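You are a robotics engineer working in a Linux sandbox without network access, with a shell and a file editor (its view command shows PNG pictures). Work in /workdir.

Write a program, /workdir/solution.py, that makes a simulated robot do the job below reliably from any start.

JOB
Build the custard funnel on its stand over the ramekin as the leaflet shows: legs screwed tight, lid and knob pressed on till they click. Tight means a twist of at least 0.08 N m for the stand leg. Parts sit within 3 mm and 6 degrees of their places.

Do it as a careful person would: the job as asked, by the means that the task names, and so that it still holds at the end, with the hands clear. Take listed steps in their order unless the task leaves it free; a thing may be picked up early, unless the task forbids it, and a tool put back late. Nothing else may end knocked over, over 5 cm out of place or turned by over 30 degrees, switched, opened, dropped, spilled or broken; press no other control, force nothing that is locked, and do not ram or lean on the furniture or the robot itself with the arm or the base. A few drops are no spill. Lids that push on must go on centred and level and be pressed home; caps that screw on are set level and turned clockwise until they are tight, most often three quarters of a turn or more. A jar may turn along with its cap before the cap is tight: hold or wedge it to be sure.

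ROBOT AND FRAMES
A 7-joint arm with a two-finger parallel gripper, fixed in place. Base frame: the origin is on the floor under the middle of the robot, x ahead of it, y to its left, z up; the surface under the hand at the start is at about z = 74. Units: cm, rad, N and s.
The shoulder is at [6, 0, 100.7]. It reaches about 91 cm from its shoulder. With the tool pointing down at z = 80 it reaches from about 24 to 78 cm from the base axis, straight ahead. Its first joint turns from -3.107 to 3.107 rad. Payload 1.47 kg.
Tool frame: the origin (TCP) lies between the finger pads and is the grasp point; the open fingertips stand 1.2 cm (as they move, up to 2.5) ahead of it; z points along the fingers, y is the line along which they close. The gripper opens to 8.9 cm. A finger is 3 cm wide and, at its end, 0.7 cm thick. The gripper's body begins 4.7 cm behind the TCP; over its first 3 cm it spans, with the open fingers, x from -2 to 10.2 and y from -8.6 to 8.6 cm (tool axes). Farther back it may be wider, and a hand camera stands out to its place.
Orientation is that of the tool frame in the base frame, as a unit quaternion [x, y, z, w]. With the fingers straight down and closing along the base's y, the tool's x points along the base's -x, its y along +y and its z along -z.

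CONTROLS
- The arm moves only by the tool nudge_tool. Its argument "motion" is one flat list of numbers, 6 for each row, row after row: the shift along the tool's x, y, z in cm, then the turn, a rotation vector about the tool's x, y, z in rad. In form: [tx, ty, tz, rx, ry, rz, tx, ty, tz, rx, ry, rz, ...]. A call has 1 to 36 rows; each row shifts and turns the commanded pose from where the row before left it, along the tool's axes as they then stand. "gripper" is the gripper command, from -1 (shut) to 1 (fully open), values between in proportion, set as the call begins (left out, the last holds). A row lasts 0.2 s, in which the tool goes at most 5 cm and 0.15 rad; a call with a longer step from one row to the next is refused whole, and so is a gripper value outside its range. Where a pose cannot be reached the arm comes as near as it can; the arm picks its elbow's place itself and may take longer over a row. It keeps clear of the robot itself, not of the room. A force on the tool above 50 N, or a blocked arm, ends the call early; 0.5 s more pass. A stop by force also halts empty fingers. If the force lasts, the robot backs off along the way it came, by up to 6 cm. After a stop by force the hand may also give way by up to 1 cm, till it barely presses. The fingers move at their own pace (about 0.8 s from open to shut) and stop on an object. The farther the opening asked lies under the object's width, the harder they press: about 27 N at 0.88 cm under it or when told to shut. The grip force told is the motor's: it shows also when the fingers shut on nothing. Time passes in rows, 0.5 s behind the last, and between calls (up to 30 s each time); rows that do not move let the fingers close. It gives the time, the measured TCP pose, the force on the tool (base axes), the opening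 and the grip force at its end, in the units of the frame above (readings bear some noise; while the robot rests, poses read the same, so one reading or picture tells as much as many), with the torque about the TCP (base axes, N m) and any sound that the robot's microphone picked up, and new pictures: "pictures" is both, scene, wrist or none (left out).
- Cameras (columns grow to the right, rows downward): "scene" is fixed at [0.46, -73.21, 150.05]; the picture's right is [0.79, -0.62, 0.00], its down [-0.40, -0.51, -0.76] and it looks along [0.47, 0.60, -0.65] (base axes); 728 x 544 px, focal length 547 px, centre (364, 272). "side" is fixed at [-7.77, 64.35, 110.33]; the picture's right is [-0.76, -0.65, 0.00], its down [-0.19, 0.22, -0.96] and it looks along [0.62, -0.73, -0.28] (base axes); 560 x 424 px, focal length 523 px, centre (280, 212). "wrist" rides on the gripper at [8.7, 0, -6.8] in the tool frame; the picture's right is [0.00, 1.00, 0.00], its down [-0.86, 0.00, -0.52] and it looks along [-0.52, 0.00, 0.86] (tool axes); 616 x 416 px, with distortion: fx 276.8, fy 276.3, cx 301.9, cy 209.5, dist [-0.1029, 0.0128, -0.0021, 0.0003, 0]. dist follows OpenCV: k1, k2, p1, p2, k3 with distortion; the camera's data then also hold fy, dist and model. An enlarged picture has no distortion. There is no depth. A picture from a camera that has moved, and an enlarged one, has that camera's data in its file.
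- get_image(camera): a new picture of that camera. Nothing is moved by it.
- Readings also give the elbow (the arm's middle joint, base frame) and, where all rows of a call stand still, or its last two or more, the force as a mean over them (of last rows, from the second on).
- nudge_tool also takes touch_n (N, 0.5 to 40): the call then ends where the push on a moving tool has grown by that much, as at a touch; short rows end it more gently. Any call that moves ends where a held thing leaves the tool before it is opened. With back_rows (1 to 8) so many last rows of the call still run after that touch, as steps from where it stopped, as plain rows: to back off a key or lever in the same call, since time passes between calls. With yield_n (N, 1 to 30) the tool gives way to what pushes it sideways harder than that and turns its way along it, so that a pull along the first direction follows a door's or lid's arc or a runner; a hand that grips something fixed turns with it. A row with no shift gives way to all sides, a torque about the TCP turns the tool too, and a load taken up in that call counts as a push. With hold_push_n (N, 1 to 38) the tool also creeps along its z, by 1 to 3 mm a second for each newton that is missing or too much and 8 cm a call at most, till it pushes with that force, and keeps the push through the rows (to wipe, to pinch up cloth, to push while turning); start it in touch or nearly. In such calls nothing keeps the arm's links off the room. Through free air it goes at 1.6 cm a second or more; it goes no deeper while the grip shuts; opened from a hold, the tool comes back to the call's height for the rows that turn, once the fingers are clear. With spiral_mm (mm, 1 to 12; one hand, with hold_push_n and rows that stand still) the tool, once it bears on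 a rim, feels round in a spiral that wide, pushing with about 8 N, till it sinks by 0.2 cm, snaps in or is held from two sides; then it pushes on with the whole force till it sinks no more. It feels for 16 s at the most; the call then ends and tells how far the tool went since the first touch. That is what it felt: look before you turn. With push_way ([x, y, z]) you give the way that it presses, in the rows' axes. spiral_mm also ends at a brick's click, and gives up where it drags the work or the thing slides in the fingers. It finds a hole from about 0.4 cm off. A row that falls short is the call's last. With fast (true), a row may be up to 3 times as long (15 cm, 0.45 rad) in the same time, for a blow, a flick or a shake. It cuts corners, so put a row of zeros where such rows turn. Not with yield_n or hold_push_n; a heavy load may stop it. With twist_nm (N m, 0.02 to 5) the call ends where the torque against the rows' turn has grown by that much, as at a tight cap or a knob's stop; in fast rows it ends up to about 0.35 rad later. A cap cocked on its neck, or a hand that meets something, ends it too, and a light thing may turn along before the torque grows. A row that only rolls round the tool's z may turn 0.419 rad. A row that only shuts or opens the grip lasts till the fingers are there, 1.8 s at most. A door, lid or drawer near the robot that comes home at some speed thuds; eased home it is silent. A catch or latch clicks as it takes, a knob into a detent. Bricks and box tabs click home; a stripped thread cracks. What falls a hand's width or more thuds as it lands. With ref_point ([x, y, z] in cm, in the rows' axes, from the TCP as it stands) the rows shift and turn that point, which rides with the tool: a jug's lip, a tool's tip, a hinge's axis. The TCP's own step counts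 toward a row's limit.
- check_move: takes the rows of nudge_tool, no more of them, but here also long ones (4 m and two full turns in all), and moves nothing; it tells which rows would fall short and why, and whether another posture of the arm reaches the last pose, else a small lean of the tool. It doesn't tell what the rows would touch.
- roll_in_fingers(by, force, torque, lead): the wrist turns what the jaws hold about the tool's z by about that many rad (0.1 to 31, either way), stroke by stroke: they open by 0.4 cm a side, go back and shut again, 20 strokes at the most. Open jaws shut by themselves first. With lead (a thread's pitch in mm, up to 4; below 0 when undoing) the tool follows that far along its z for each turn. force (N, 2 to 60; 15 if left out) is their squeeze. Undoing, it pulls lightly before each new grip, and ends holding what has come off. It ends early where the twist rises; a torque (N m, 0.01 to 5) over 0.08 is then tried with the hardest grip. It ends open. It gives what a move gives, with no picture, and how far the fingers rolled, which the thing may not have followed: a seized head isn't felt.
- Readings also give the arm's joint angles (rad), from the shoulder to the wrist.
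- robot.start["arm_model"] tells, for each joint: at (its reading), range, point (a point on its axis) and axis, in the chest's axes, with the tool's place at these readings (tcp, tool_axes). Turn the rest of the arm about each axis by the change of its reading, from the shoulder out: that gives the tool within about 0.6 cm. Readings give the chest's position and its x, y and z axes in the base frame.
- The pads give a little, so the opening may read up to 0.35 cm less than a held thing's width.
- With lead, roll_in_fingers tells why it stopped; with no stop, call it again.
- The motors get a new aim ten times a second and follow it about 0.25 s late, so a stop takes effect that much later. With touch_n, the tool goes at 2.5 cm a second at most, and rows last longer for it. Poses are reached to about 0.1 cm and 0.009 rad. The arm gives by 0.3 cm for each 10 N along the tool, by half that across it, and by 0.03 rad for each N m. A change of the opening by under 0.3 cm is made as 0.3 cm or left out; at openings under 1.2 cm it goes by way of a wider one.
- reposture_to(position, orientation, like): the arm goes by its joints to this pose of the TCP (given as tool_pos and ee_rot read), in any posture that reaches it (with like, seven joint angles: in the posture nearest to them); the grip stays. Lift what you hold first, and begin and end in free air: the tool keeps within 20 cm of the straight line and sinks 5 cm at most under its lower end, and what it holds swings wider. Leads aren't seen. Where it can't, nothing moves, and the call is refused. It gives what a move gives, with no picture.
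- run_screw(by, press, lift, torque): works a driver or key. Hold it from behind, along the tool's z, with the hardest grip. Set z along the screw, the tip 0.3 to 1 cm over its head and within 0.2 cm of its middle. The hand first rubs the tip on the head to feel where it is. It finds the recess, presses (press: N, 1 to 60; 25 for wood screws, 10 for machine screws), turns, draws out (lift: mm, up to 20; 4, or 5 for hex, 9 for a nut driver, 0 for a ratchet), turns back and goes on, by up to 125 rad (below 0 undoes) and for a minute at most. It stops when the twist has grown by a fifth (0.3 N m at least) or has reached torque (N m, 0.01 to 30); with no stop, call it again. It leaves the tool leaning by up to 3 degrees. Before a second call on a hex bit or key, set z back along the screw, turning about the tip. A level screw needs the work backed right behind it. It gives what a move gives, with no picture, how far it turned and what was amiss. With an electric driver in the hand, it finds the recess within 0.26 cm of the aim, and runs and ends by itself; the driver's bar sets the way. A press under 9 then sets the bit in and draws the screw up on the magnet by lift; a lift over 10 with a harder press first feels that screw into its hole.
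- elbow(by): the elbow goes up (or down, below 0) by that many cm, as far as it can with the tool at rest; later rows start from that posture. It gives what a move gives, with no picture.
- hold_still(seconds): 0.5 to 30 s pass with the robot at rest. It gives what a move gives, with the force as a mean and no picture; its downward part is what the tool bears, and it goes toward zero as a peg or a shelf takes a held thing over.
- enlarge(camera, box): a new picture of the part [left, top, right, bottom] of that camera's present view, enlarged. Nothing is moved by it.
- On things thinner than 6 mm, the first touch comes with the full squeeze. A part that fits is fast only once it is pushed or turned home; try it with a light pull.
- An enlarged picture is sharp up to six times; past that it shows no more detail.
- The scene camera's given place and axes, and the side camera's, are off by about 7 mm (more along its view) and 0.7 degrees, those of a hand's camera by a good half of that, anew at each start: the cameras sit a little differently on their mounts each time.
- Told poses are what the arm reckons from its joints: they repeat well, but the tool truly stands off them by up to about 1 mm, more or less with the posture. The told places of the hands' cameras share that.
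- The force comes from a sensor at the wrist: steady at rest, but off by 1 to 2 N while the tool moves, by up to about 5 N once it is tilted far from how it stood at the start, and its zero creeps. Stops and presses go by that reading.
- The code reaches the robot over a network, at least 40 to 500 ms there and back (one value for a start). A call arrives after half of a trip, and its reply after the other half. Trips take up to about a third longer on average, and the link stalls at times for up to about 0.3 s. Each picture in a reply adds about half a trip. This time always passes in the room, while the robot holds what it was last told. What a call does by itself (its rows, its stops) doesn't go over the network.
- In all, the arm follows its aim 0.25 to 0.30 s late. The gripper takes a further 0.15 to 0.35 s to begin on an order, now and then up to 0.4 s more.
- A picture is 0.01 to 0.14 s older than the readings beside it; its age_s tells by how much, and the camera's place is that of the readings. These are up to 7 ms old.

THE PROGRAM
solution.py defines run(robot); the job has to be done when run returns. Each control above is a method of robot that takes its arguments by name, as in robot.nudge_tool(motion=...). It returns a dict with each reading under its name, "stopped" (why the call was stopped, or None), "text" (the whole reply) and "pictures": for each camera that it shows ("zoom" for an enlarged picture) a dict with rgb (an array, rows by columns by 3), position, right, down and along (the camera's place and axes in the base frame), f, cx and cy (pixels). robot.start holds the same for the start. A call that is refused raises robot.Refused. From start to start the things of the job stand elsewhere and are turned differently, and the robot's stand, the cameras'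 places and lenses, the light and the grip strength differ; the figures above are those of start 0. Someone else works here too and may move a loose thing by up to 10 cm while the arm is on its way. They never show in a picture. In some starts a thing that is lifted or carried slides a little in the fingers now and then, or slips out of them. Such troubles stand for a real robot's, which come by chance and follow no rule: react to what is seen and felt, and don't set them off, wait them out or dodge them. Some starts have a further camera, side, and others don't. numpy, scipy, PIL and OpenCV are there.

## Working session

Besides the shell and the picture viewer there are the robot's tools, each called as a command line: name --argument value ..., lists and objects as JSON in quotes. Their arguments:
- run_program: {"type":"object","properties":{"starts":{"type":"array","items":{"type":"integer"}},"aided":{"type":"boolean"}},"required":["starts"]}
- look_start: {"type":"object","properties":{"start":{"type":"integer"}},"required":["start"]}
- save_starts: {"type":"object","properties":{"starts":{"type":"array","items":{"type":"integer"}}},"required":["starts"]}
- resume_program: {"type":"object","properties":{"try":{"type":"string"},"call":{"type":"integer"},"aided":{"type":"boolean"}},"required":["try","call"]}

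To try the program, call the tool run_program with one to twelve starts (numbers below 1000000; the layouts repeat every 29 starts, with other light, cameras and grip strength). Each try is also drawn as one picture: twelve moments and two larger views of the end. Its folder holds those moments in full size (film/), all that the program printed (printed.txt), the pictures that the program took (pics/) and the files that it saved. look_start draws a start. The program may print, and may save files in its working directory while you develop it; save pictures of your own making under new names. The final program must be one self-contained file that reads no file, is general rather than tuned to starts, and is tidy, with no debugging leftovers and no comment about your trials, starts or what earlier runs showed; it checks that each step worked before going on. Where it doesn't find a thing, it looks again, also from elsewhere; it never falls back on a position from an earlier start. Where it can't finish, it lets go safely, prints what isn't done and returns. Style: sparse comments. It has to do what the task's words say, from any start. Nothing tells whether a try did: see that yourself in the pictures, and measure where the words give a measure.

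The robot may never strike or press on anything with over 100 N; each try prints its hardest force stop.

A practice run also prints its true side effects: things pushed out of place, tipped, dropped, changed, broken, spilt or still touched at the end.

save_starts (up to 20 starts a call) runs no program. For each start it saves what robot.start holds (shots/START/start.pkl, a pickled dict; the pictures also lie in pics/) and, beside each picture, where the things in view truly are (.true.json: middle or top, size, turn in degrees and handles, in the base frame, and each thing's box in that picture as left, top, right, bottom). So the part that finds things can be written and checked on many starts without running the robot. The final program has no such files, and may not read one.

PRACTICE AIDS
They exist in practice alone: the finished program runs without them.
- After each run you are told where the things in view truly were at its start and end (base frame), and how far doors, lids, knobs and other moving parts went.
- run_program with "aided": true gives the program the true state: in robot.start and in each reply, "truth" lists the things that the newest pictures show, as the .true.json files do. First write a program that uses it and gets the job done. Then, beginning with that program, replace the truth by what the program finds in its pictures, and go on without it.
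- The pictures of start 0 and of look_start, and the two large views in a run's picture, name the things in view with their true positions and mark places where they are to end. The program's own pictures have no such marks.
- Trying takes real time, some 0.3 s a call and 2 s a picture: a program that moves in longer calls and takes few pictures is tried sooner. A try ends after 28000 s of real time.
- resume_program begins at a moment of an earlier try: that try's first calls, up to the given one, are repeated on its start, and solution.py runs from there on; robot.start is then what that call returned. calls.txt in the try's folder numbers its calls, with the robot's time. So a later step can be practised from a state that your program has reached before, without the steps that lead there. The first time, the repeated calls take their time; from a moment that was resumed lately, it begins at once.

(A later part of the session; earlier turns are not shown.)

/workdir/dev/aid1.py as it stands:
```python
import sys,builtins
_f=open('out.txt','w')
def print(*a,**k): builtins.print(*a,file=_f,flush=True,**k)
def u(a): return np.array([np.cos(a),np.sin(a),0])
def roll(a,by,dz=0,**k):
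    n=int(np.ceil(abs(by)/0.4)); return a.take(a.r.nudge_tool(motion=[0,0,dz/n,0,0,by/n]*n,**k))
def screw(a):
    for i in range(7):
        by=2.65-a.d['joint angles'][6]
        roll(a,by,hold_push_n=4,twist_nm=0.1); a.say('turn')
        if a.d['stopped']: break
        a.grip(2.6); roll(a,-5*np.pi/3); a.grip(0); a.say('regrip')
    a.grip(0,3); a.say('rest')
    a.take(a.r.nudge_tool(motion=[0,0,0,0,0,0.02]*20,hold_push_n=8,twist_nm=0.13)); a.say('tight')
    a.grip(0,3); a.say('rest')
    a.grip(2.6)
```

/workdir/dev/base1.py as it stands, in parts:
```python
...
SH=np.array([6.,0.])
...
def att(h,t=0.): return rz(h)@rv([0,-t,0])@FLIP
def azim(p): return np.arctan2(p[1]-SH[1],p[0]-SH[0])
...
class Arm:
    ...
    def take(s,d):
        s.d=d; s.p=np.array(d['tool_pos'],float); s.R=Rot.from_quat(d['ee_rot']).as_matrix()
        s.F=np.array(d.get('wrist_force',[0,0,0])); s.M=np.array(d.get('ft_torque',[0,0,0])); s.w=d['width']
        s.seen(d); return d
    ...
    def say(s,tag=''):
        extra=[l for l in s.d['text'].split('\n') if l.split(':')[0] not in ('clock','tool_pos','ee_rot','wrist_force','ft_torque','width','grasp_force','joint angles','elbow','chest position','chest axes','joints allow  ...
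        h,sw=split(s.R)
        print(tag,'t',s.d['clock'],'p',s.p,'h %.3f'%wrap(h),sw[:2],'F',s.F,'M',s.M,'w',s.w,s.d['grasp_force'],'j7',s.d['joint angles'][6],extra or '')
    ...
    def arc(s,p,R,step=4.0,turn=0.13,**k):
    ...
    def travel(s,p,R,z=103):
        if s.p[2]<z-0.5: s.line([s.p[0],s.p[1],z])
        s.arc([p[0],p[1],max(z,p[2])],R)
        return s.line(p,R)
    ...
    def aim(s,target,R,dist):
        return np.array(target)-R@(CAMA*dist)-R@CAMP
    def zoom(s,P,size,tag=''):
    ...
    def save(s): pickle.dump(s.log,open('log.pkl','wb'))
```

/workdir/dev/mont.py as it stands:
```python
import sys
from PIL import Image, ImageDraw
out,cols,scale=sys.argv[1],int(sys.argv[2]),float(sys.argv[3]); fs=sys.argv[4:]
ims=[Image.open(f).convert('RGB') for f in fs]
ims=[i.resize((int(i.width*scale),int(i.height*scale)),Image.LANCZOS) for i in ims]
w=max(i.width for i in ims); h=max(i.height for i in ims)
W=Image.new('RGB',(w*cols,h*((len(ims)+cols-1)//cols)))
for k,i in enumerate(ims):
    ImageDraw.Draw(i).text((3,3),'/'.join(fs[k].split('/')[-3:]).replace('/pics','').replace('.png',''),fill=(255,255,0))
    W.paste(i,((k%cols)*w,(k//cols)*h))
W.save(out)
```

```bash
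cd /workdir; sed 's/stopped in row \([0-9]*\): the force on the tool changed[^"]*/TOUCH \1/; s/\[.mean force[^]]*\]..//' runs/010_start0/out.txt | cut -c1-230;  python3 dev/mont.py pics/m.png 6 0.6 $(ls runs/010_start0/pics/*_zoom.png); tail -1 runs/010_start0/calls.txt
```

```text
shut t 409.2 p [ 51.91 -48.87  79.61] h 0.301 [ 0.001 -0.004] F [-0.2  0.1  0.3] M [-0.03 -0.04 -0.02] w 1.22 26.6 j7 -1.162 
lift t 412.4 p [ 51.9  -48.83  85.63] h 0.301 [ 0.001 -0.004] F [-0.4  0.1 -0.1] M [-0.03 -0.06 -0.02] w 1.22 26.7 j7 -1.157 
   truth coil spring [51.9, -48.8, 82.5] yaw 110.0 tilt 1 [80.9, 84.1]
over t 419.6 p [ 47.78 -10.36 101.3 ] h 0.505 [-0.002 -0.001] F [-0.4 -0.2  0.2] M [ 0.01 -0.06 -0.02] w 1.19 26.6 j7 -0.763 
down t 424.3 p [ 47.81 -10.38  94.33] h 0.505 [-0.002 -0.001] F [-0.5  0.4  0.8] M [-0.06 -0.03 -0.01] w 1.19 26.6 j7 -0.757 ["TOUCH 19"]
   truth coil spring [47.8, -10.4, 91.3] yaw 148.0 tilt 1 [89.6, 92.9]
   truth coil spring [47.8, -10.4, 89.6] yaw 127.0 tilt 0 [88.0, 91.2]
shut t 435.3 p [ 56.74 -40.43  78.15] h 0.301 [0.    0.002] F [-0.2  0.3  0.4] M [-0.05 -0.02 -0.01] w 1.67 26.9 j7 -1.011 
lift t 438.4 p [ 56.74 -40.43  84.11] h 0.301 [0.    0.002] F [-0.3  0.2  0.2] M [-0.04 -0.05 -0.01] w 1.67 27.9 j7 -1.005 
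   truth spring collar [56.8, -40.4, 82.0] yaw -94.0 tilt 1 [81.6, 82.5]
over t 444.5 p [ 47.81 -10.43  99.11] h 0.495 [-0.002  0.   ] F [-0.1  0.4  0.2] M [-0.07 -0.03 -0.01] w 1.67 26.8 j7 -0.747 
down t 448.0 p [ 47.81 -10.43  94.35] h 0.495 [-0.002  0.   ] F [-0.3  0.1  1.3] M [-0.04 -0.04  0.  ] w 1.67 27.0 j7 -0.744 ["TOUCH 13"]
   truth spring collar [47.9, -10.4, 92.3] yaw -84.0 tilt 1 [91.9, 92.7]
   truth spring collar [47.9, -10.4, 91.6] yaw -88.0 tilt 0 [91.2, 92.0]
   truth coil spring [47.8, -10.4, 89.6] yaw 127.0 tilt 0 [88.0, 91.2]
shut t 461.5 p [ 44.32 -53.75  78.65] h -0.004 [-0.004 -0.002] F [-0.5  0.3  2.1] M [ 0.   -0.03 -0.01] w 2.69 26.6 j7 -1.04 
lift t 464.6 p [ 44.27 -53.77  84.5 ] h -0.004 [-0.004 -0.002] F [-0.5  0.1 -0.3] M [-0.01 -0.06 -0.01] w 2.69 26.4 j7 -1.031 
   truth funnel lid [44.3, -53.7, 81.9] yaw 7.0 tilt 4 [80.3, 83.5]
over t 471.9 p [ 47.8  -10.39 100.41] h 0.505 [0. 0.] F [-0.6  0.3 -0.4] M [-0.05 -0.09 -0.01] w 2.58 26.7 j7 -0.756 
down t 475.5 p [ 47.87 -10.42  95.5 ] h 0.505 [0. 0.] F [-0.2  0.7 -0.1] M [-0.09  0.   -0.01] w 2.58 26.0 j7 -0.754 ["TOUCH 15"]
   truth funnel lid [47.8, -10.5, 92.9] yaw 40.0 tilt 1 [91.6, 94.2]
press t 480.3 p [ 47.92 -10.42  95.11] h 0.501 [-0.006 -0.009] F [0.6 0.3 0.3] M [-0.06 -0.03 -0.02] w 2.55 26.9 j7 -0.75 ['heard: snap', "TOUCH 20"]
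   truth funnel lid [47.9, -10.5, 92.7] yaw 41.0 tilt 0 [91.5, 93.9]
   truth spring collar [47.9, -10.5, 91.6] yaw -87.0 tilt 0 [91.2, 92.0]
   truth coil spring [47.9, -10.5, 89.6] yaw 128.0 tilt 0 [88.0, 91.2]
   truth funnel lid [47.7, -10.5, 92.7] yaw 41.0 tilt 0 [91.5, 93.9]
shut t 490.5 p [ 48.31 -38.56  78.18] h 1.569 [ 0.    -0.003] F [-0.1  0.5  0.4] M [-0.1  -0.01 -0.02] w 1.8 27.1 j7 -2.379 
lift t 493.6 p [ 48.26 -38.51  84.18] h 1.569 [ 0.    -0.003] F [-0.3  0.4 -0.4] M [-0.09 -0.04 -0.02] w 1.8 26.6 j7 -2.363 
   truth finger bar [48.2, -38.4, 82.2] yaw -90.0 tilt 0 [81.7, 82.7]
over t 499.5 p [ 47.89 -10.45  99.08] h 1.729 [0.005 0.004] F [-0.3  0.2  0.3] M [-0.06 -0.05  0.  ] w 1.8 26.7 j7 -1.979 
down t 502.0 p [ 47.9  -10.56  96.46] h 1.729 [0.006 0.002] F [-0.5  0.2  0.9] M [-0.04 -0.01  0.  ] w 1.8 27.0 j7 -1.981 ["TOUCH 9"]
   truth finger bar [47.9, -10.5, 94.5] yaw -81.0 tilt 0 [94.0, 95.0]
   truth finger bar [47.8, -10.5, 94.4] yaw -81.0 tilt 0 [93.9, 94.9]
shut t 513.9 p [ 41.08 -35.03  78.43] h 0.008 [-0.006  0.   ] F [-0.4  0.5  0.2] M [-0.1  -0.06 -0.01] w 2.58 26.4 j7 -0.866 
lift t 517.0 p [ 41.13 -35.02  84.41] h 0.008 [-0.006  0.   ] F [ 0.1  0.7 -0.1] M [-0.12  0.02 -0.01] w 2.58 26.8 j7 -0.836 
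   truth plunger knob [41.2, -35.0, 82.4] yaw -78.0 tilt 0 [80.9, 83.9]
over t 522.6 p [ 47.76 -10.36 100.07] h 0.497 [-0.004 -0.001] F [-0.4  0.3  0.1] M [-0.06 -0.07 -0.01] w 2.58 27.4 j7 -0.744 
down t 524.8 p [ 47.79 -10.42  98.56] h 0.497 [-0.007 -0.002] F [-0.3  0.4  0.7] M [-0.09 -0.02  0.  ] w 2.58 26.5 j7 -0.744 ["TOUCH 7"]
   truth plunger knob [47.8, -10.4, 96.5] yaw -49.0 tilt 0 [95.0, 98.0]
press t 528.8 p [ 47.87 -10.5   98.45] h 0.497 [-0.01  -0.006] F [-1.2  0.5  0.9] M [-0.14 -0.12  0.  ] w 2.58 27.0 j7 -0.744 ['heard: snap', "TOUCH 17"]
   truth plunger knob [47.9, -10.5, 96.4] yaw -49.0 tilt 1 [94.9, 98.0]
   truth plunger knob [47.9, -10.4, 96.4] yaw -49.0 tilt 0 [94.9, 97.9]
   truth finger bar [47.9, -10.4, 94.4] yaw -81.0 tilt 0 [93.9, 94.9]
   truth plunger [47.8, -10.4, 88.6] yaw -87.0 tilt 0 [81.2, 96.1]
   truth funnel lid [47.8, -10.4, 92.7] yaw 41.0 tilt 0 [91.5, 93.9]
323 531.5 s enlarge
```

View /workdir/pics/m.png

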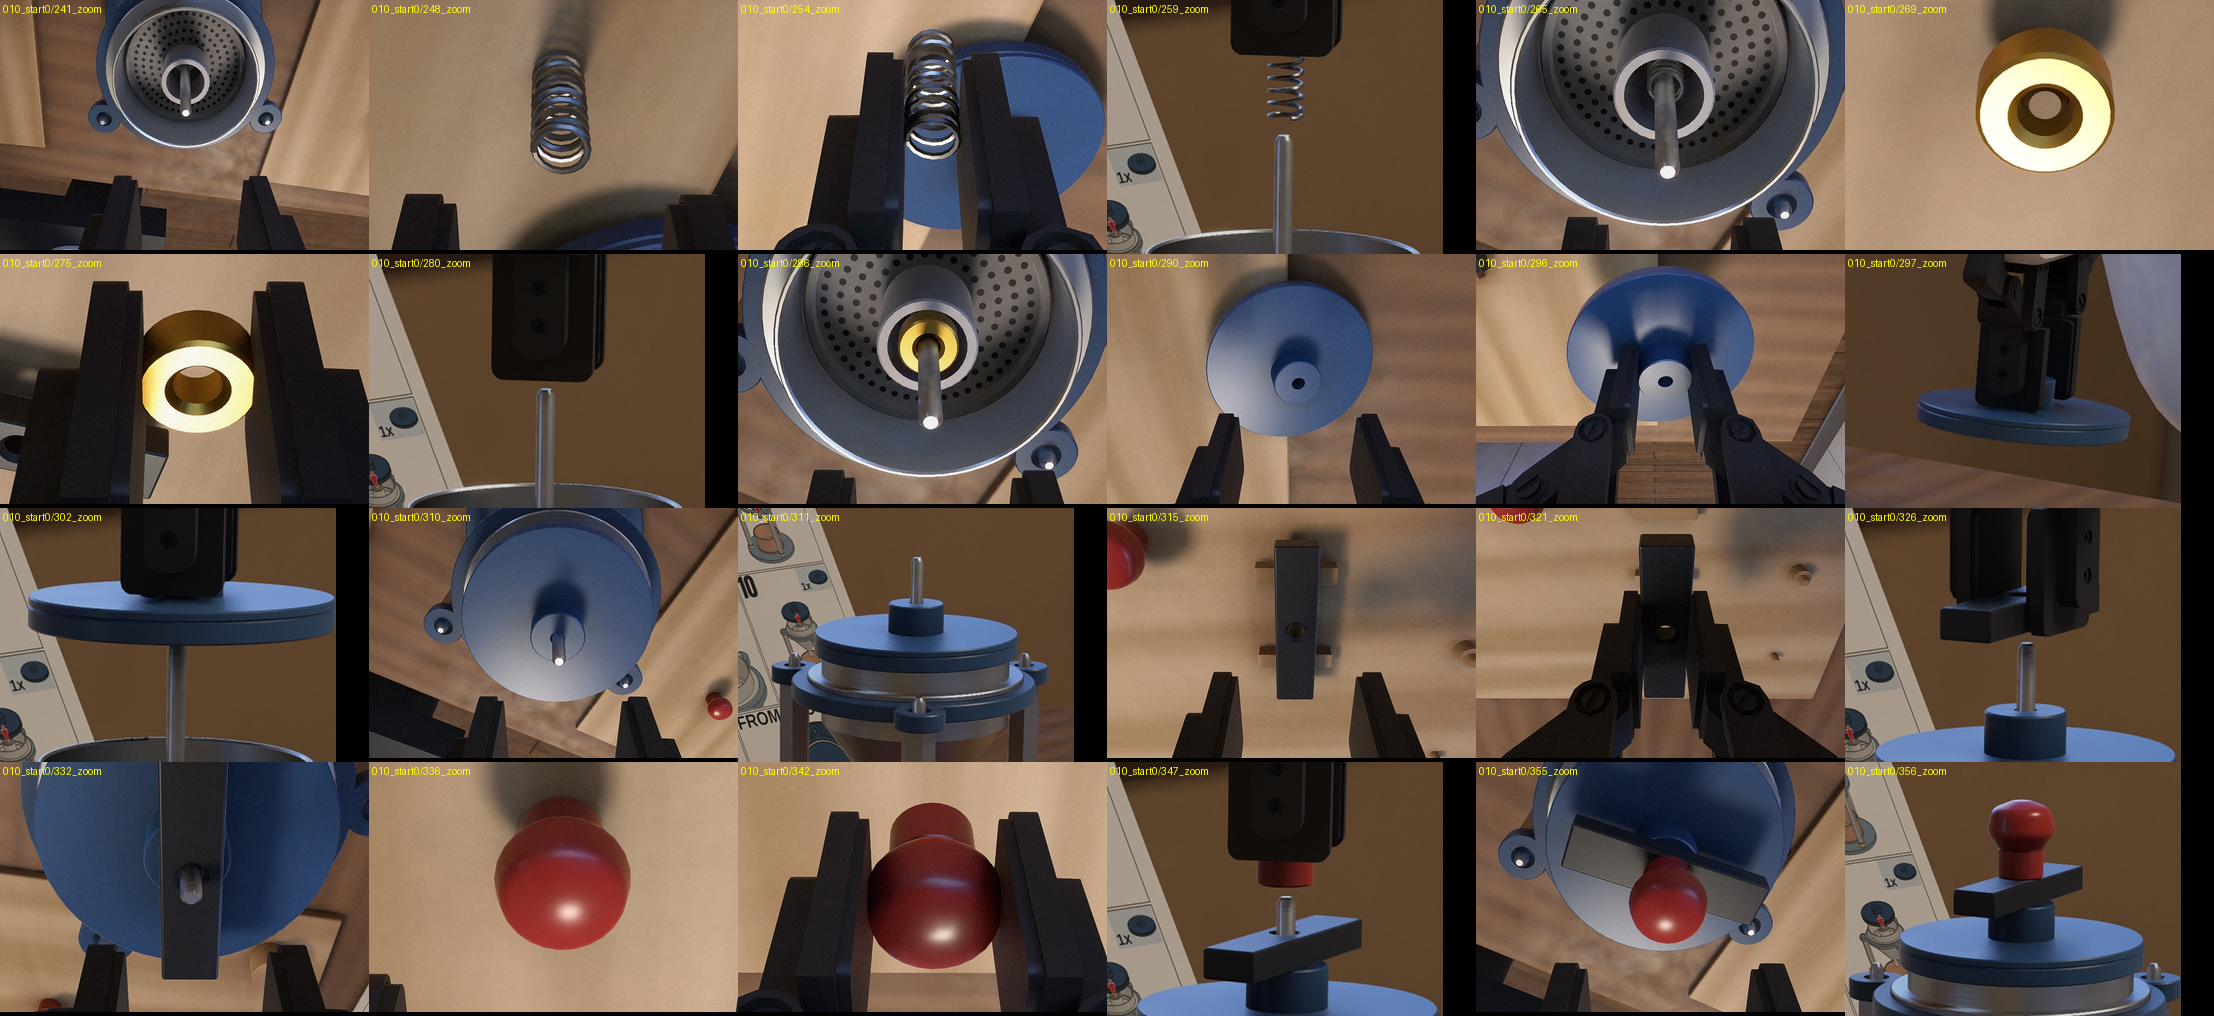

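```bash
cd /workdir
python3 dev/mont.py pics/m.png 5 0.62 $(for i in $(seq 0 19); do echo shots/$i/pics/000_wrist.png; done)
```

```text
(no output)
```

View /workdir/pics/m.png

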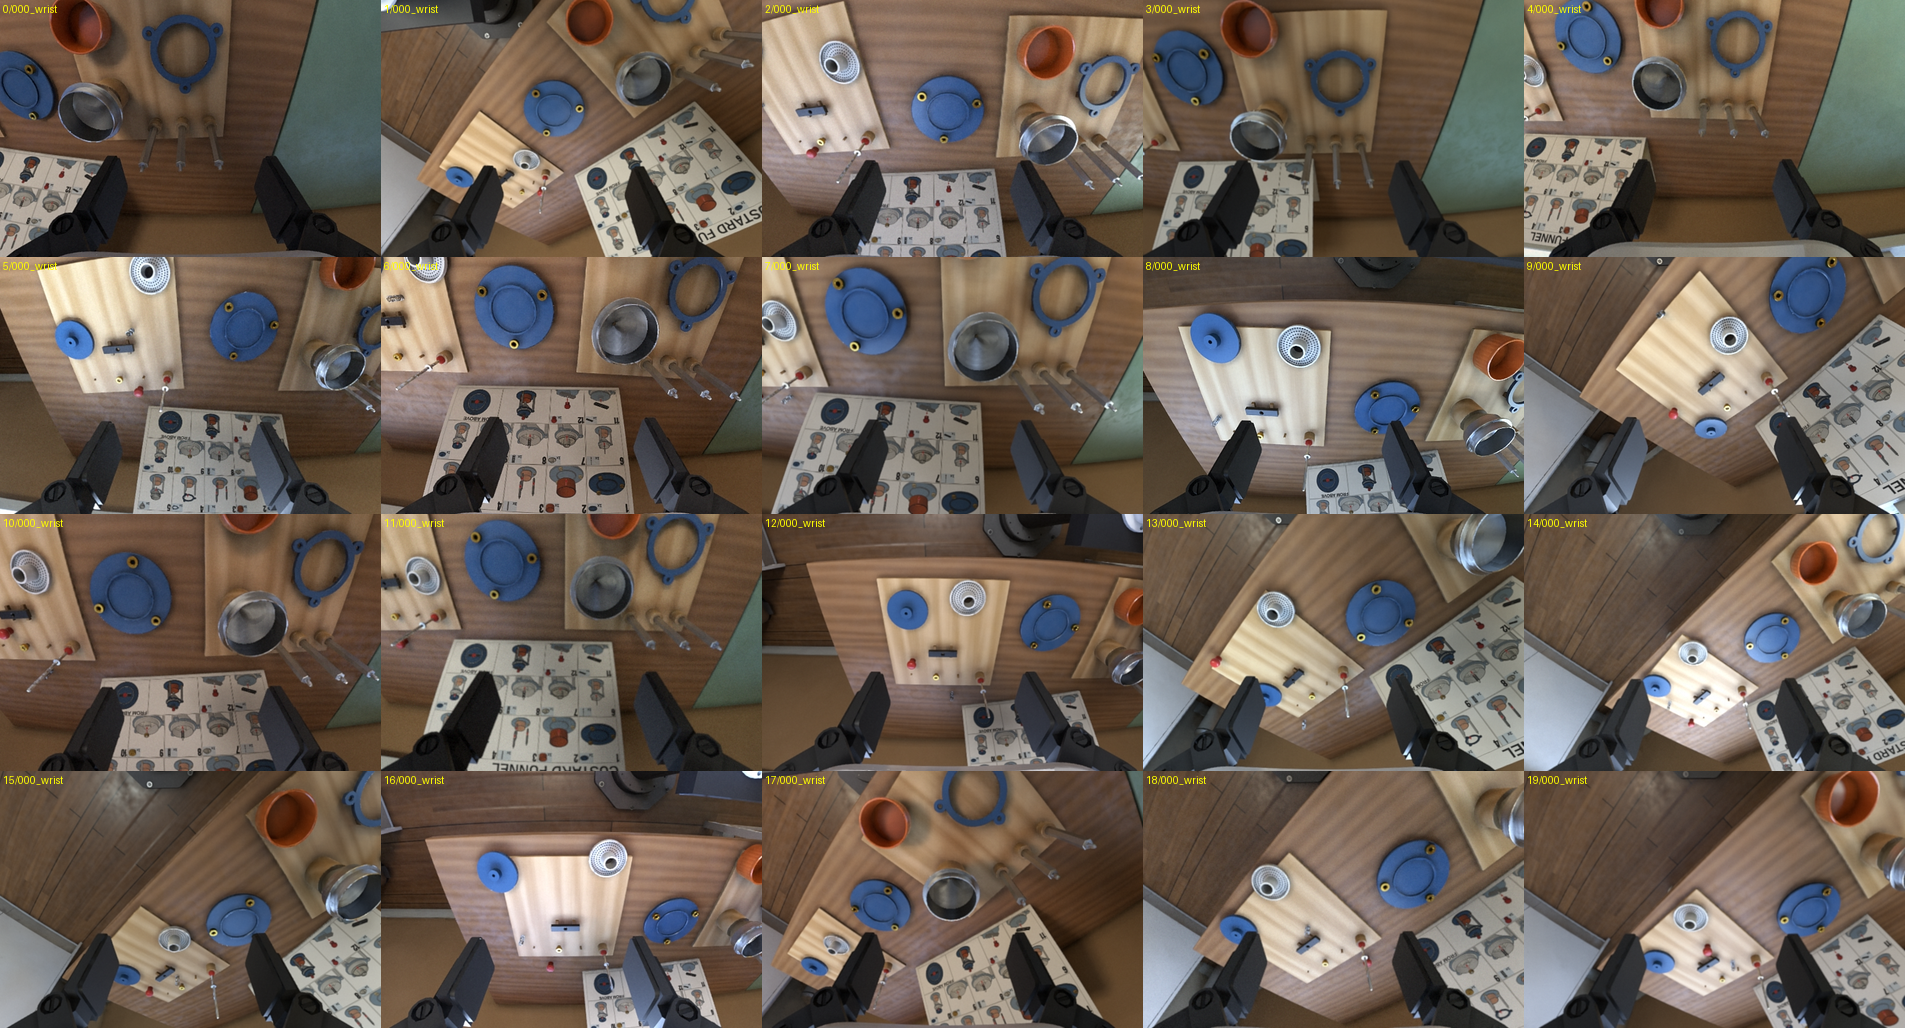

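```bash
cd /workdir; mkdir -p src; cat > src/10_geom.py <<'E'
"""Builds the custard funnel on its stand, guided by the hand camera and the wrist force."""
import itertools
from functools import cached_property

import cv2
import numpy as np
from scipy.optimize import least_squares
from scipy.spatial.transform import Rotation

PI = np.pi
EX, EY, UP = np.eye(3)
FLIP = np.diag([1., -1., -1.])
SHOULDER = np.array([6., 0., 100.7])
TABLE, BOARD = 74.0, 74.9


# ---------------------------------------------------------------- geometry

def rot(v):
    return cv2.Rodrigues(np.asarray(v, float))[0]


def rotvec(R):
    return Rotation.from_matrix(R).as_rotvec()


def rz(a):
    return rot([0, 0, a])


def wrap(a, period=2 * PI):
    return (a + period / 2) % period - period / 2


def norm(v):
    return np.linalg.norm(v, axis=-1)


def unit(v):
    return v / (norm(v)[..., None] + 1e-12)


def radial(a):
    return np.stack([np.cos(a), np.sin(a), np.zeros_like(a, float)], -1)


def bearing(v):
    return np.arctan2(v[1], v[0])


def azimuth(p):
    return bearing(p - SHOULDER)


def at_height(p, z):
    return np.array([p[0], p[1], z], float)


def swing(a, b):
    """The shortest rotation that takes direction a to direction b."""
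    axis = np.cross(a, b)
    return rot(unit(axis) * np.arctan2(norm(axis), np.dot(a, b)))


def attitude(heading, lean=0.):
    """Tool axes with the camera's side toward heading and the fingers leaning that way."""
    return rz(heading) @ rot([0, -lean, 0]) @ FLIP


class Pose:
    def __init__(self, p=(0, 0, 0), R=np.eye(3)):
        self.p, self.R = np.array(p, float), R

    def __call__(self, points):
        return np.asarray(points, float) @ self.R.T + self.p

    def __matmul__(self, other):
        return Pose(self(other.p), self.R @ other.R)

    @property
    def inv(self):
        return Pose(-self.p @ self.R, self.R.T)

    @property
    def axis(self):
        return self.R[:, 2]

    @property
    def tilt(self):
        return np.arccos(np.clip(self.R[2, 2], -1, 1))

    @property
    def yaw(self):
        return bearing(self.R[:, 0])

    def shifted(self, d):
        return Pose(self.p + d, self.R)

    def turned(self, R, about):
        return Pose(about + R @ (self.p - about), R @ self.R)


E
cat > src/20_solids.py <<'E'
# ---------------------------------------------------------------- shapes

class Lathe:
    """A solid of revolution. Profile rows are (r, z) or, for a corner that shows no edge, (r, z, 0)."""
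    CELL = 0.02

    def __init__(self, profile, colour, at=(0, 0, 0)):
        self.rz = np.array([q[:2] for q in profile], float)
        self.sharp = [len(q) == 2 for q in profile]
        self.at, self.colour = np.array(at, float), colour
        self.step = np.roll(self.rz, -1, 0) - self.rz
        self.normal = unit(self.step[:, ::-1] * [1, -1])
        self.low = np.array([-0.2, self.rz[:, 1].min() - 0.2])
        cells = np.round((self.rz - self.low) / self.CELL).astype(np.int32)
        cells[self.rz[:, 0] == 0, 0] = 0
        grid = cv2.fillPoly(np.zeros(cells.max(0)[::-1] + 10, np.uint8), [cells], 1)
        self.grid = cv2.erode(grid, np.ones((5, 5))).astype(bool)

    def contains(self, P):
        q = P - self.at
        i = ((np.hypot(q[..., 0], q[..., 1]) - self.low[0]) / self.CELL + 0.5).astype(int)
        j = ((q[..., 2] - self.low[1]) / self.CELL + 0.5).astype(int)
        return self.grid[np.clip(j, 0, self.grid.shape[0] - 1), np.minimum(i, self.grid.shape[1] - 1)]

    def circle(self, r, z, gap):
        a = np.linspace(0, 2 * PI, max(10, int(2 * PI * r / gap)), endpoint=False)
        return a, r * radial(a) + z * UP

    def edges(self, eye, gap):
        eye = eye - self.at
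        for k, (r, z) in enumerate(self.rz):
            (nr, nz), (dr, dz) = self.normal[k], self.step[k]
            if r > 0:
                a, P = self.circle(r, z, gap)
                before, after = [((n[0] * radial(a) + n[1] * UP) * (eye - P)).sum(1) > 0
                                 for n in (self.normal[k - 1], self.normal[k])]
                keep = before | after if self.sharp[k] else before != after
                yield P[keep] + self.at, radial(a + PI / 2)[keep]
            if nr > 0.05:
                c = (r - nz * (eye[2] - z) / nr) / (norm(eye[:2]) + 1e-9)
                if abs(c) < 1:
                    n = int(np.hypot(dr, dz) / gap + 0.5)
                    s = (np.arange(n)[:, None] + 0.5) / max(n, 1)
                    for side in (-1, 1):
                        u = radial(bearing(eye) + side * np.arccos(c))
                        yield (r + s * dr) * u + (z + s * dz) * UP + self.at, np.tile(unit(dr * u + dz * UP), (n, 1))

    def faces(self, gap):
        for q, d, n in zip(self.rz, self.step, self.normal):
            count = int(norm(d) / gap + 0.7)
            for s in (np.arange(count) + 0.5) / max(count, 1):
                r, z = q + s * d
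                if r > 0:
                    a, P = self.circle(r, z, gap)
                    yield P + self.at, n[0] * radial(a) + n[1] * UP


class Prism:
    """An upright prism on a convex polygon."""

    def __init__(self, corners, z0, z1, colour):
        self.corners = np.array([[x, y, 0.] for x, y in corners])
        self.z, self.colour = (z0, z1), colour
        self.step = np.roll(self.corners, -1, 0) - self.corners
        self.normal = unit(np.cross(self.step, UP))

    def contains(self, P, margin=0.04):
        inside = (P[..., 2] > self.z[0] + margin) & (P[..., 2] < self.z[1] - margin)
        return inside & (P @ self.normal.T < (self.corners * self.normal).sum(1) - margin).all(-1)

    @staticmethod
    def line(p, d, gap):
        n = max(1, int(norm(d) / gap + 0.5))
        return p + (np.arange(n)[:, None] + 0.5) / n * d

    def edges(self, eye, gap):
        z0, z1 = self.z
        front = ((eye - self.corners) * self.normal).sum(1) > 0
        for k, (c, d) in enumerate(zip(self.corners, self.step)):
            for p, way, seen in ((c + z0 * UP, d, front[k] or eye[2] < z0), (c + z1 * UP, d, front[k] or eye[2] > z1),
                                 (c + z0 * UP, (z1 - z0) * UP, front[k] or front[k - 1])):
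                if seen and norm(way) > 0:
                    P = self.line(p, way, gap)
                    yield P, np.tile(unit(way), (len(P), 1))

    def faces(self, gap):
        z0, z1 = self.z
        for c, d, n in zip(self.corners, self.step, self.normal):
            P = (self.line(c, d, gap)[:, None] + self.line(z0 * UP, (z1 - z0) * UP, gap)).reshape(-1, 3)
            yield P, np.tile(n, (len(P), 1))
        low, high = self.corners.min(0), self.corners.max(0)
        P = (self.line(low, (high - low) * EX, gap)[:, None] + self.line(0, (high - low) * EY, gap)).reshape(-1, 3)
        for z, n in ((z0, -UP), (z1, UP)):
            yield P + z * UP, np.tile(n, (len(P), 1))


class Coil:
    """A wire helix; it hides nothing."""

    def __init__(self, radius, wire, height, turns, colour):
        self.radius, self.wire, self.height, self.turns, self.colour = radius, wire, height, turns, colour

    def contains(self, P):
        return np.zeros(P.shape[:-1], bool)

    def curve(self, gap):
        s = np.linspace(0, 1, int(2 * PI * self.radius * self.turns / gap))
        a, rise = 2 * PI * self.turns * s, self.height - 2 * self.wire
        P = self.radius * radial(a) + (self.wire + rise * s)[:, None] * UP
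        return P, unit(2 * PI * self.turns * self.radius * radial(a + PI / 2) + rise * UP)

    def edges(self, eye, gap):
        P, T = self.curve(2 * gap)
        for side in (-1, 1):
            yield P + side * self.wire * unit(np.cross(T, eye - P)), T

    def faces(self, gap):
        P, _ = self.curve(gap)
        yield P, unit(P * [1, 1, 0])


class Shape:
    """Solids in one frame: the origin lies at the bottom of the axis as the part is fitted."""

    def __init__(self, *solids):
        self.solids = solids

    @cached_property
    def cloud(self):
        return np.concatenate([P for s in self.solids for P, _ in s.edges(np.array([1e3, 0, 1e2]), 0.4)] +
                              [P for s in self.solids for P, _ in s.faces(0.5)])

    @cached_property
    def middle(self):
        return UP * (self.cloud[:, 2].min() + self.cloud[:, 2].max()) / 2

    @cached_property
    def size(self):
        return 2 * norm(self.cloud - self.middle).max()

    def hides(self, P, eye, start=0.03):
        """Which points this shape covers for that eye, all in its own frame."""
        way = unit(eye - P)
        nearest = ((self.middle - P) * way).sum(1)
        half = self.size ** 2 / 4 - norm(P + nearest[:, None] * way - self.middle) ** 2
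        hit = np.flatnonzero((half > 0) & (nearest + np.sqrt(np.abs(half)) > 0))
        hidden = np.zeros(len(P), bool)
        if len(hit):
            first = np.maximum(start, nearest[hit] - np.sqrt(half[hit]))
            t = first[:, None] + np.arange(0, self.size, max(0.06, self.size / 90))
            Q = P[hit, None] + t[..., None] * way[hit, None]
            hidden[hit] = np.any([s.contains(Q).any(1) for s in self.solids], 0)
        return hidden

    def outline(self, eye, gap):
        P, T = map(np.concatenate, zip(*[e for s in self.solids for e in s.edges(eye, gap)]))
        seen = ~self.hides(P, eye)
        return P[seen], T[seen]

    def skin(self, eye, gap):
        found = [(P, N, np.full(len(P), COLOURS.index(s.colour))) for s in self.solids for P, N in s.faces(gap)]
        P, N, colour = map(np.concatenate, zip(*found))
        front = (unit(eye - P) * N).sum(1) > 0.25
        P, colour = P[front], colour[front]
        seen = ~self.hides(P, eye)
        return P[seen], colour[seen]


def box(x0, x1, y0, y1, z0, z1, colour):
    return Prism([(x0, y0), (x1, y0), (x1, y1), (x0, y1)], z0, z1, colour)


E
cat > dev/load.py <<'E'
import sys, glob, json, pickle, os
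for _f in sorted(glob.glob('/workdir/src/*.py')):
    exec(compile(open(_f).read(),_f,'exec'))
np.set_printoptions(precision=3,suppress=True,linewidth=200)
from PIL import Image
def loadpic(path):
    d=json.load(open(path+'.json')); d={k:(np.array(v) if isinstance(v,list) else v) for k,v in d.items()}
    d['rgb']=np.array(Image.open(path+'.png').convert('RGB')); return d
def montage(ims,cols,out='/workdir/pics/m.png',scale=1):
    ims=[cv2.resize(i,None,fx=scale,fy=scale,interpolation=cv2.INTER_AREA) if scale!=1 else i for i in ims]
    h=max(i.shape[0] for i in ims); w=max(i.shape[1] for i in ims); rows=(len(ims)+cols-1)//cols
    W=np.zeros((h*rows,w*cols,3),np.uint8)
    for k,i in enumerate(ims): W[k//cols*h:k//cols*h+i.shape[0],k%cols*w:k%cols*w+i.shape[1]]=i
    Image.fromarray(W).save(out)
E
cat dev/base1.py dev/aid1.py > solution.py; cat >> solution.py <<'E'
def run(robot):
    a=Arm(robot); T=dict(a.T)
    P=np.array(a.T['stand foot'][0]['centre']); P[2]=76.2
    az=azim(P); R=att(az,0.6); p=np.r_[SH+46*u(az)[:2],106]
    q=Rot.from_matrix(R).as_quat()
    a.line([a.p[0],a.p[1],108])
    a.take(robot.reposture_to(position=list(p),orientation=list(q),like=[az,-0.2,0,1.9,0,0.9,0])); a.say('re'); print(a.d['joint angles'])
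    for h,z,dx,dy in ((0,102,-4,9),(0,94,0,-8),(2.1,94,-5,0),(2.1,102,3,-9),(-2.1,102,-5,-6),(-2.1,94,2,7)):
        R=att(az+h); p=np.array([P[0],P[1],z])+R@[dx,dy,0]
        a.arc(p,R); a.zoom(P,17.5,'foot')
    def view(name,size,dist,lean,h,k=0,dz=0):
        C=np.array(T[name][k]['centre'])+[0,0,dz]; R=att(azim(C)+h,lean); p=a.aim(C,R,dist)
        if np.linalg.norm(p[:2]-a.p[:2])>10: a.travel(p,R,max(98,p[2]))
        else: a.arc(p,R)
        a.zoom(C,size,name); a.say(name)
    view('orange ramekin',11,22,0.5,-2); view('orange ramekin',11,22,-0.5,-2)
    view('stand ring',15,24,0.5,-2); view('stand ring',15,24,-0.2,-2)
    view('steel funnel',12,24,0.5,-2,dz=3); view('steel funnel',13,26,-0.5,-2,dz=1)
    view('stand leg',17,27,-0.6,2.2,1); a.zoom(np.array(T['stand leg'][1]['centre'])+[0,0,6.5],3.5,'legtop')
    view('plunger',17,27,-0.6,2.2); a.zoom(np.array(T['plunger'][0]['centre'])+[0,0,-4],7,'plungerlow'); a.zoom(np.array(T['plunger'][0]['centre'])+[0,0,6.5],3.5,'plungertop')
    for n,s,d in (('strainer disc',9.5,20),('plunger knob',4.5,17),('finger bar',8,17),('spring collar',3.5,17),('coil spring',4.5,17),('funnel lid',11,20)):
        view(n,s,d,0.5,1); view(n,s,d+2,-0.4,1)
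    a.save()
E
```

```text
(no output)
```

run_program --starts '[0]' --aided true

```text
start 0: the program ran to its end; ended at 105 s after 78 calls; force stops 0; side effects: none; picture: runs/011_start0/film.png
truly, at the start (base frame, cm): stand foot middle [47.8, -10.4, 75.1], turned -81.0 degrees; orange ramekin middle [36.6, 9.4, 77.3], turned 161.0 degrees; stand ring middle [42.3, 26.3, 76.3], turned -87.0 degrees; steel funnel middle [49.6, 11.3, 80.8], turned -87.0 degrees; plunger middle [56.8, -27.5, 82.4], turned -90.0 degrees; strainer disc middle [30.6, -27.1, 76.6], turned 51.0 degrees; coil spring middle [51.9, -48.8, 76.5], turned 110.0 degrees; spring collar middle [56.8, -40.5, 76.1], turned -90.0 degrees; finger bar middle [48.3, -38.5, 76.2], turned -90.0 degrees; stand leg middle [56.1, 31.9, 82.7], turned -87.0 degrees; stand leg middle [56.4, 25.9, 82.7], turned -87.0 degrees; stand leg middle [56.7, 19.9, 82.7], turned -87.0 degrees; funnel lid middle [44.3, -53.8, 76.1], turned 7.0 degrees; plunger knob middle [41.1, -35.0, 76.4], turned -78.0 degrees; funnel stand board middle [45.2, 19.9, 76.7], turned -87.0 degrees
truly, at the end (base frame, cm): stand foot middle [47.8, -10.4, 75.1], turned -81.0 degrees; orange ramekin middle [36.6, 9.4, 77.3], turned 161.0 degrees; stand ring middle [42.3, 26.3, 76.3], turned -87.0 degrees; steel funnel middle [49.6, 11.3, 80.8], turned -87.0 degrees; plunger middle [56.8, -27.5, 82.4], turned -90.0 degrees; strainer disc middle [30.6, -27.1, 76.6], turned 51.0 degrees; coil spring middle [51.9, -48.8, 76.5], turned 110.0 degrees; spring collar middle [56.8, -40.5, 76.1], turned -90.0 degrees; finger bar middle [48.3, -38.5, 76.2], turned -90.0 degrees; stand leg middle [56.1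, 31.9, 82.7], turned -87.0 degrees; stand leg middle [56.4, 25.9, 82.7], turned -87.0 degrees; stand leg middle [56.7, 19.9, 82.7], turned -87.0 degrees; funnel lid middle [44.3, -53.8, 76.1], turned 7.0 degrees; plunger knob middle [41.1, -35.0, 76.4], turned -78.0 degrees; funnel valve board middle [45.3, -38.5, 75.6], turned -90.0 degrees
```

```bash
cd /workdir; head -2 runs/011_start0/out.txt; python3 dev/mont.py pics/m.png 6 0.5 $(ls runs/011_start0/pics/*_zoom.png)
```

```text
re t 5.1 p [ 50.65 -11.13 105.97] h -0.244 [-0.002 -0.6  ] F [ 0.8  0.1 -0.6] M [-0.01  0.06 -0.02] w 8.87 0.0 j7 0.347 
[0.3, -0.532, -0.496, 2.447, -0.475, 0.607, 0.347]
```

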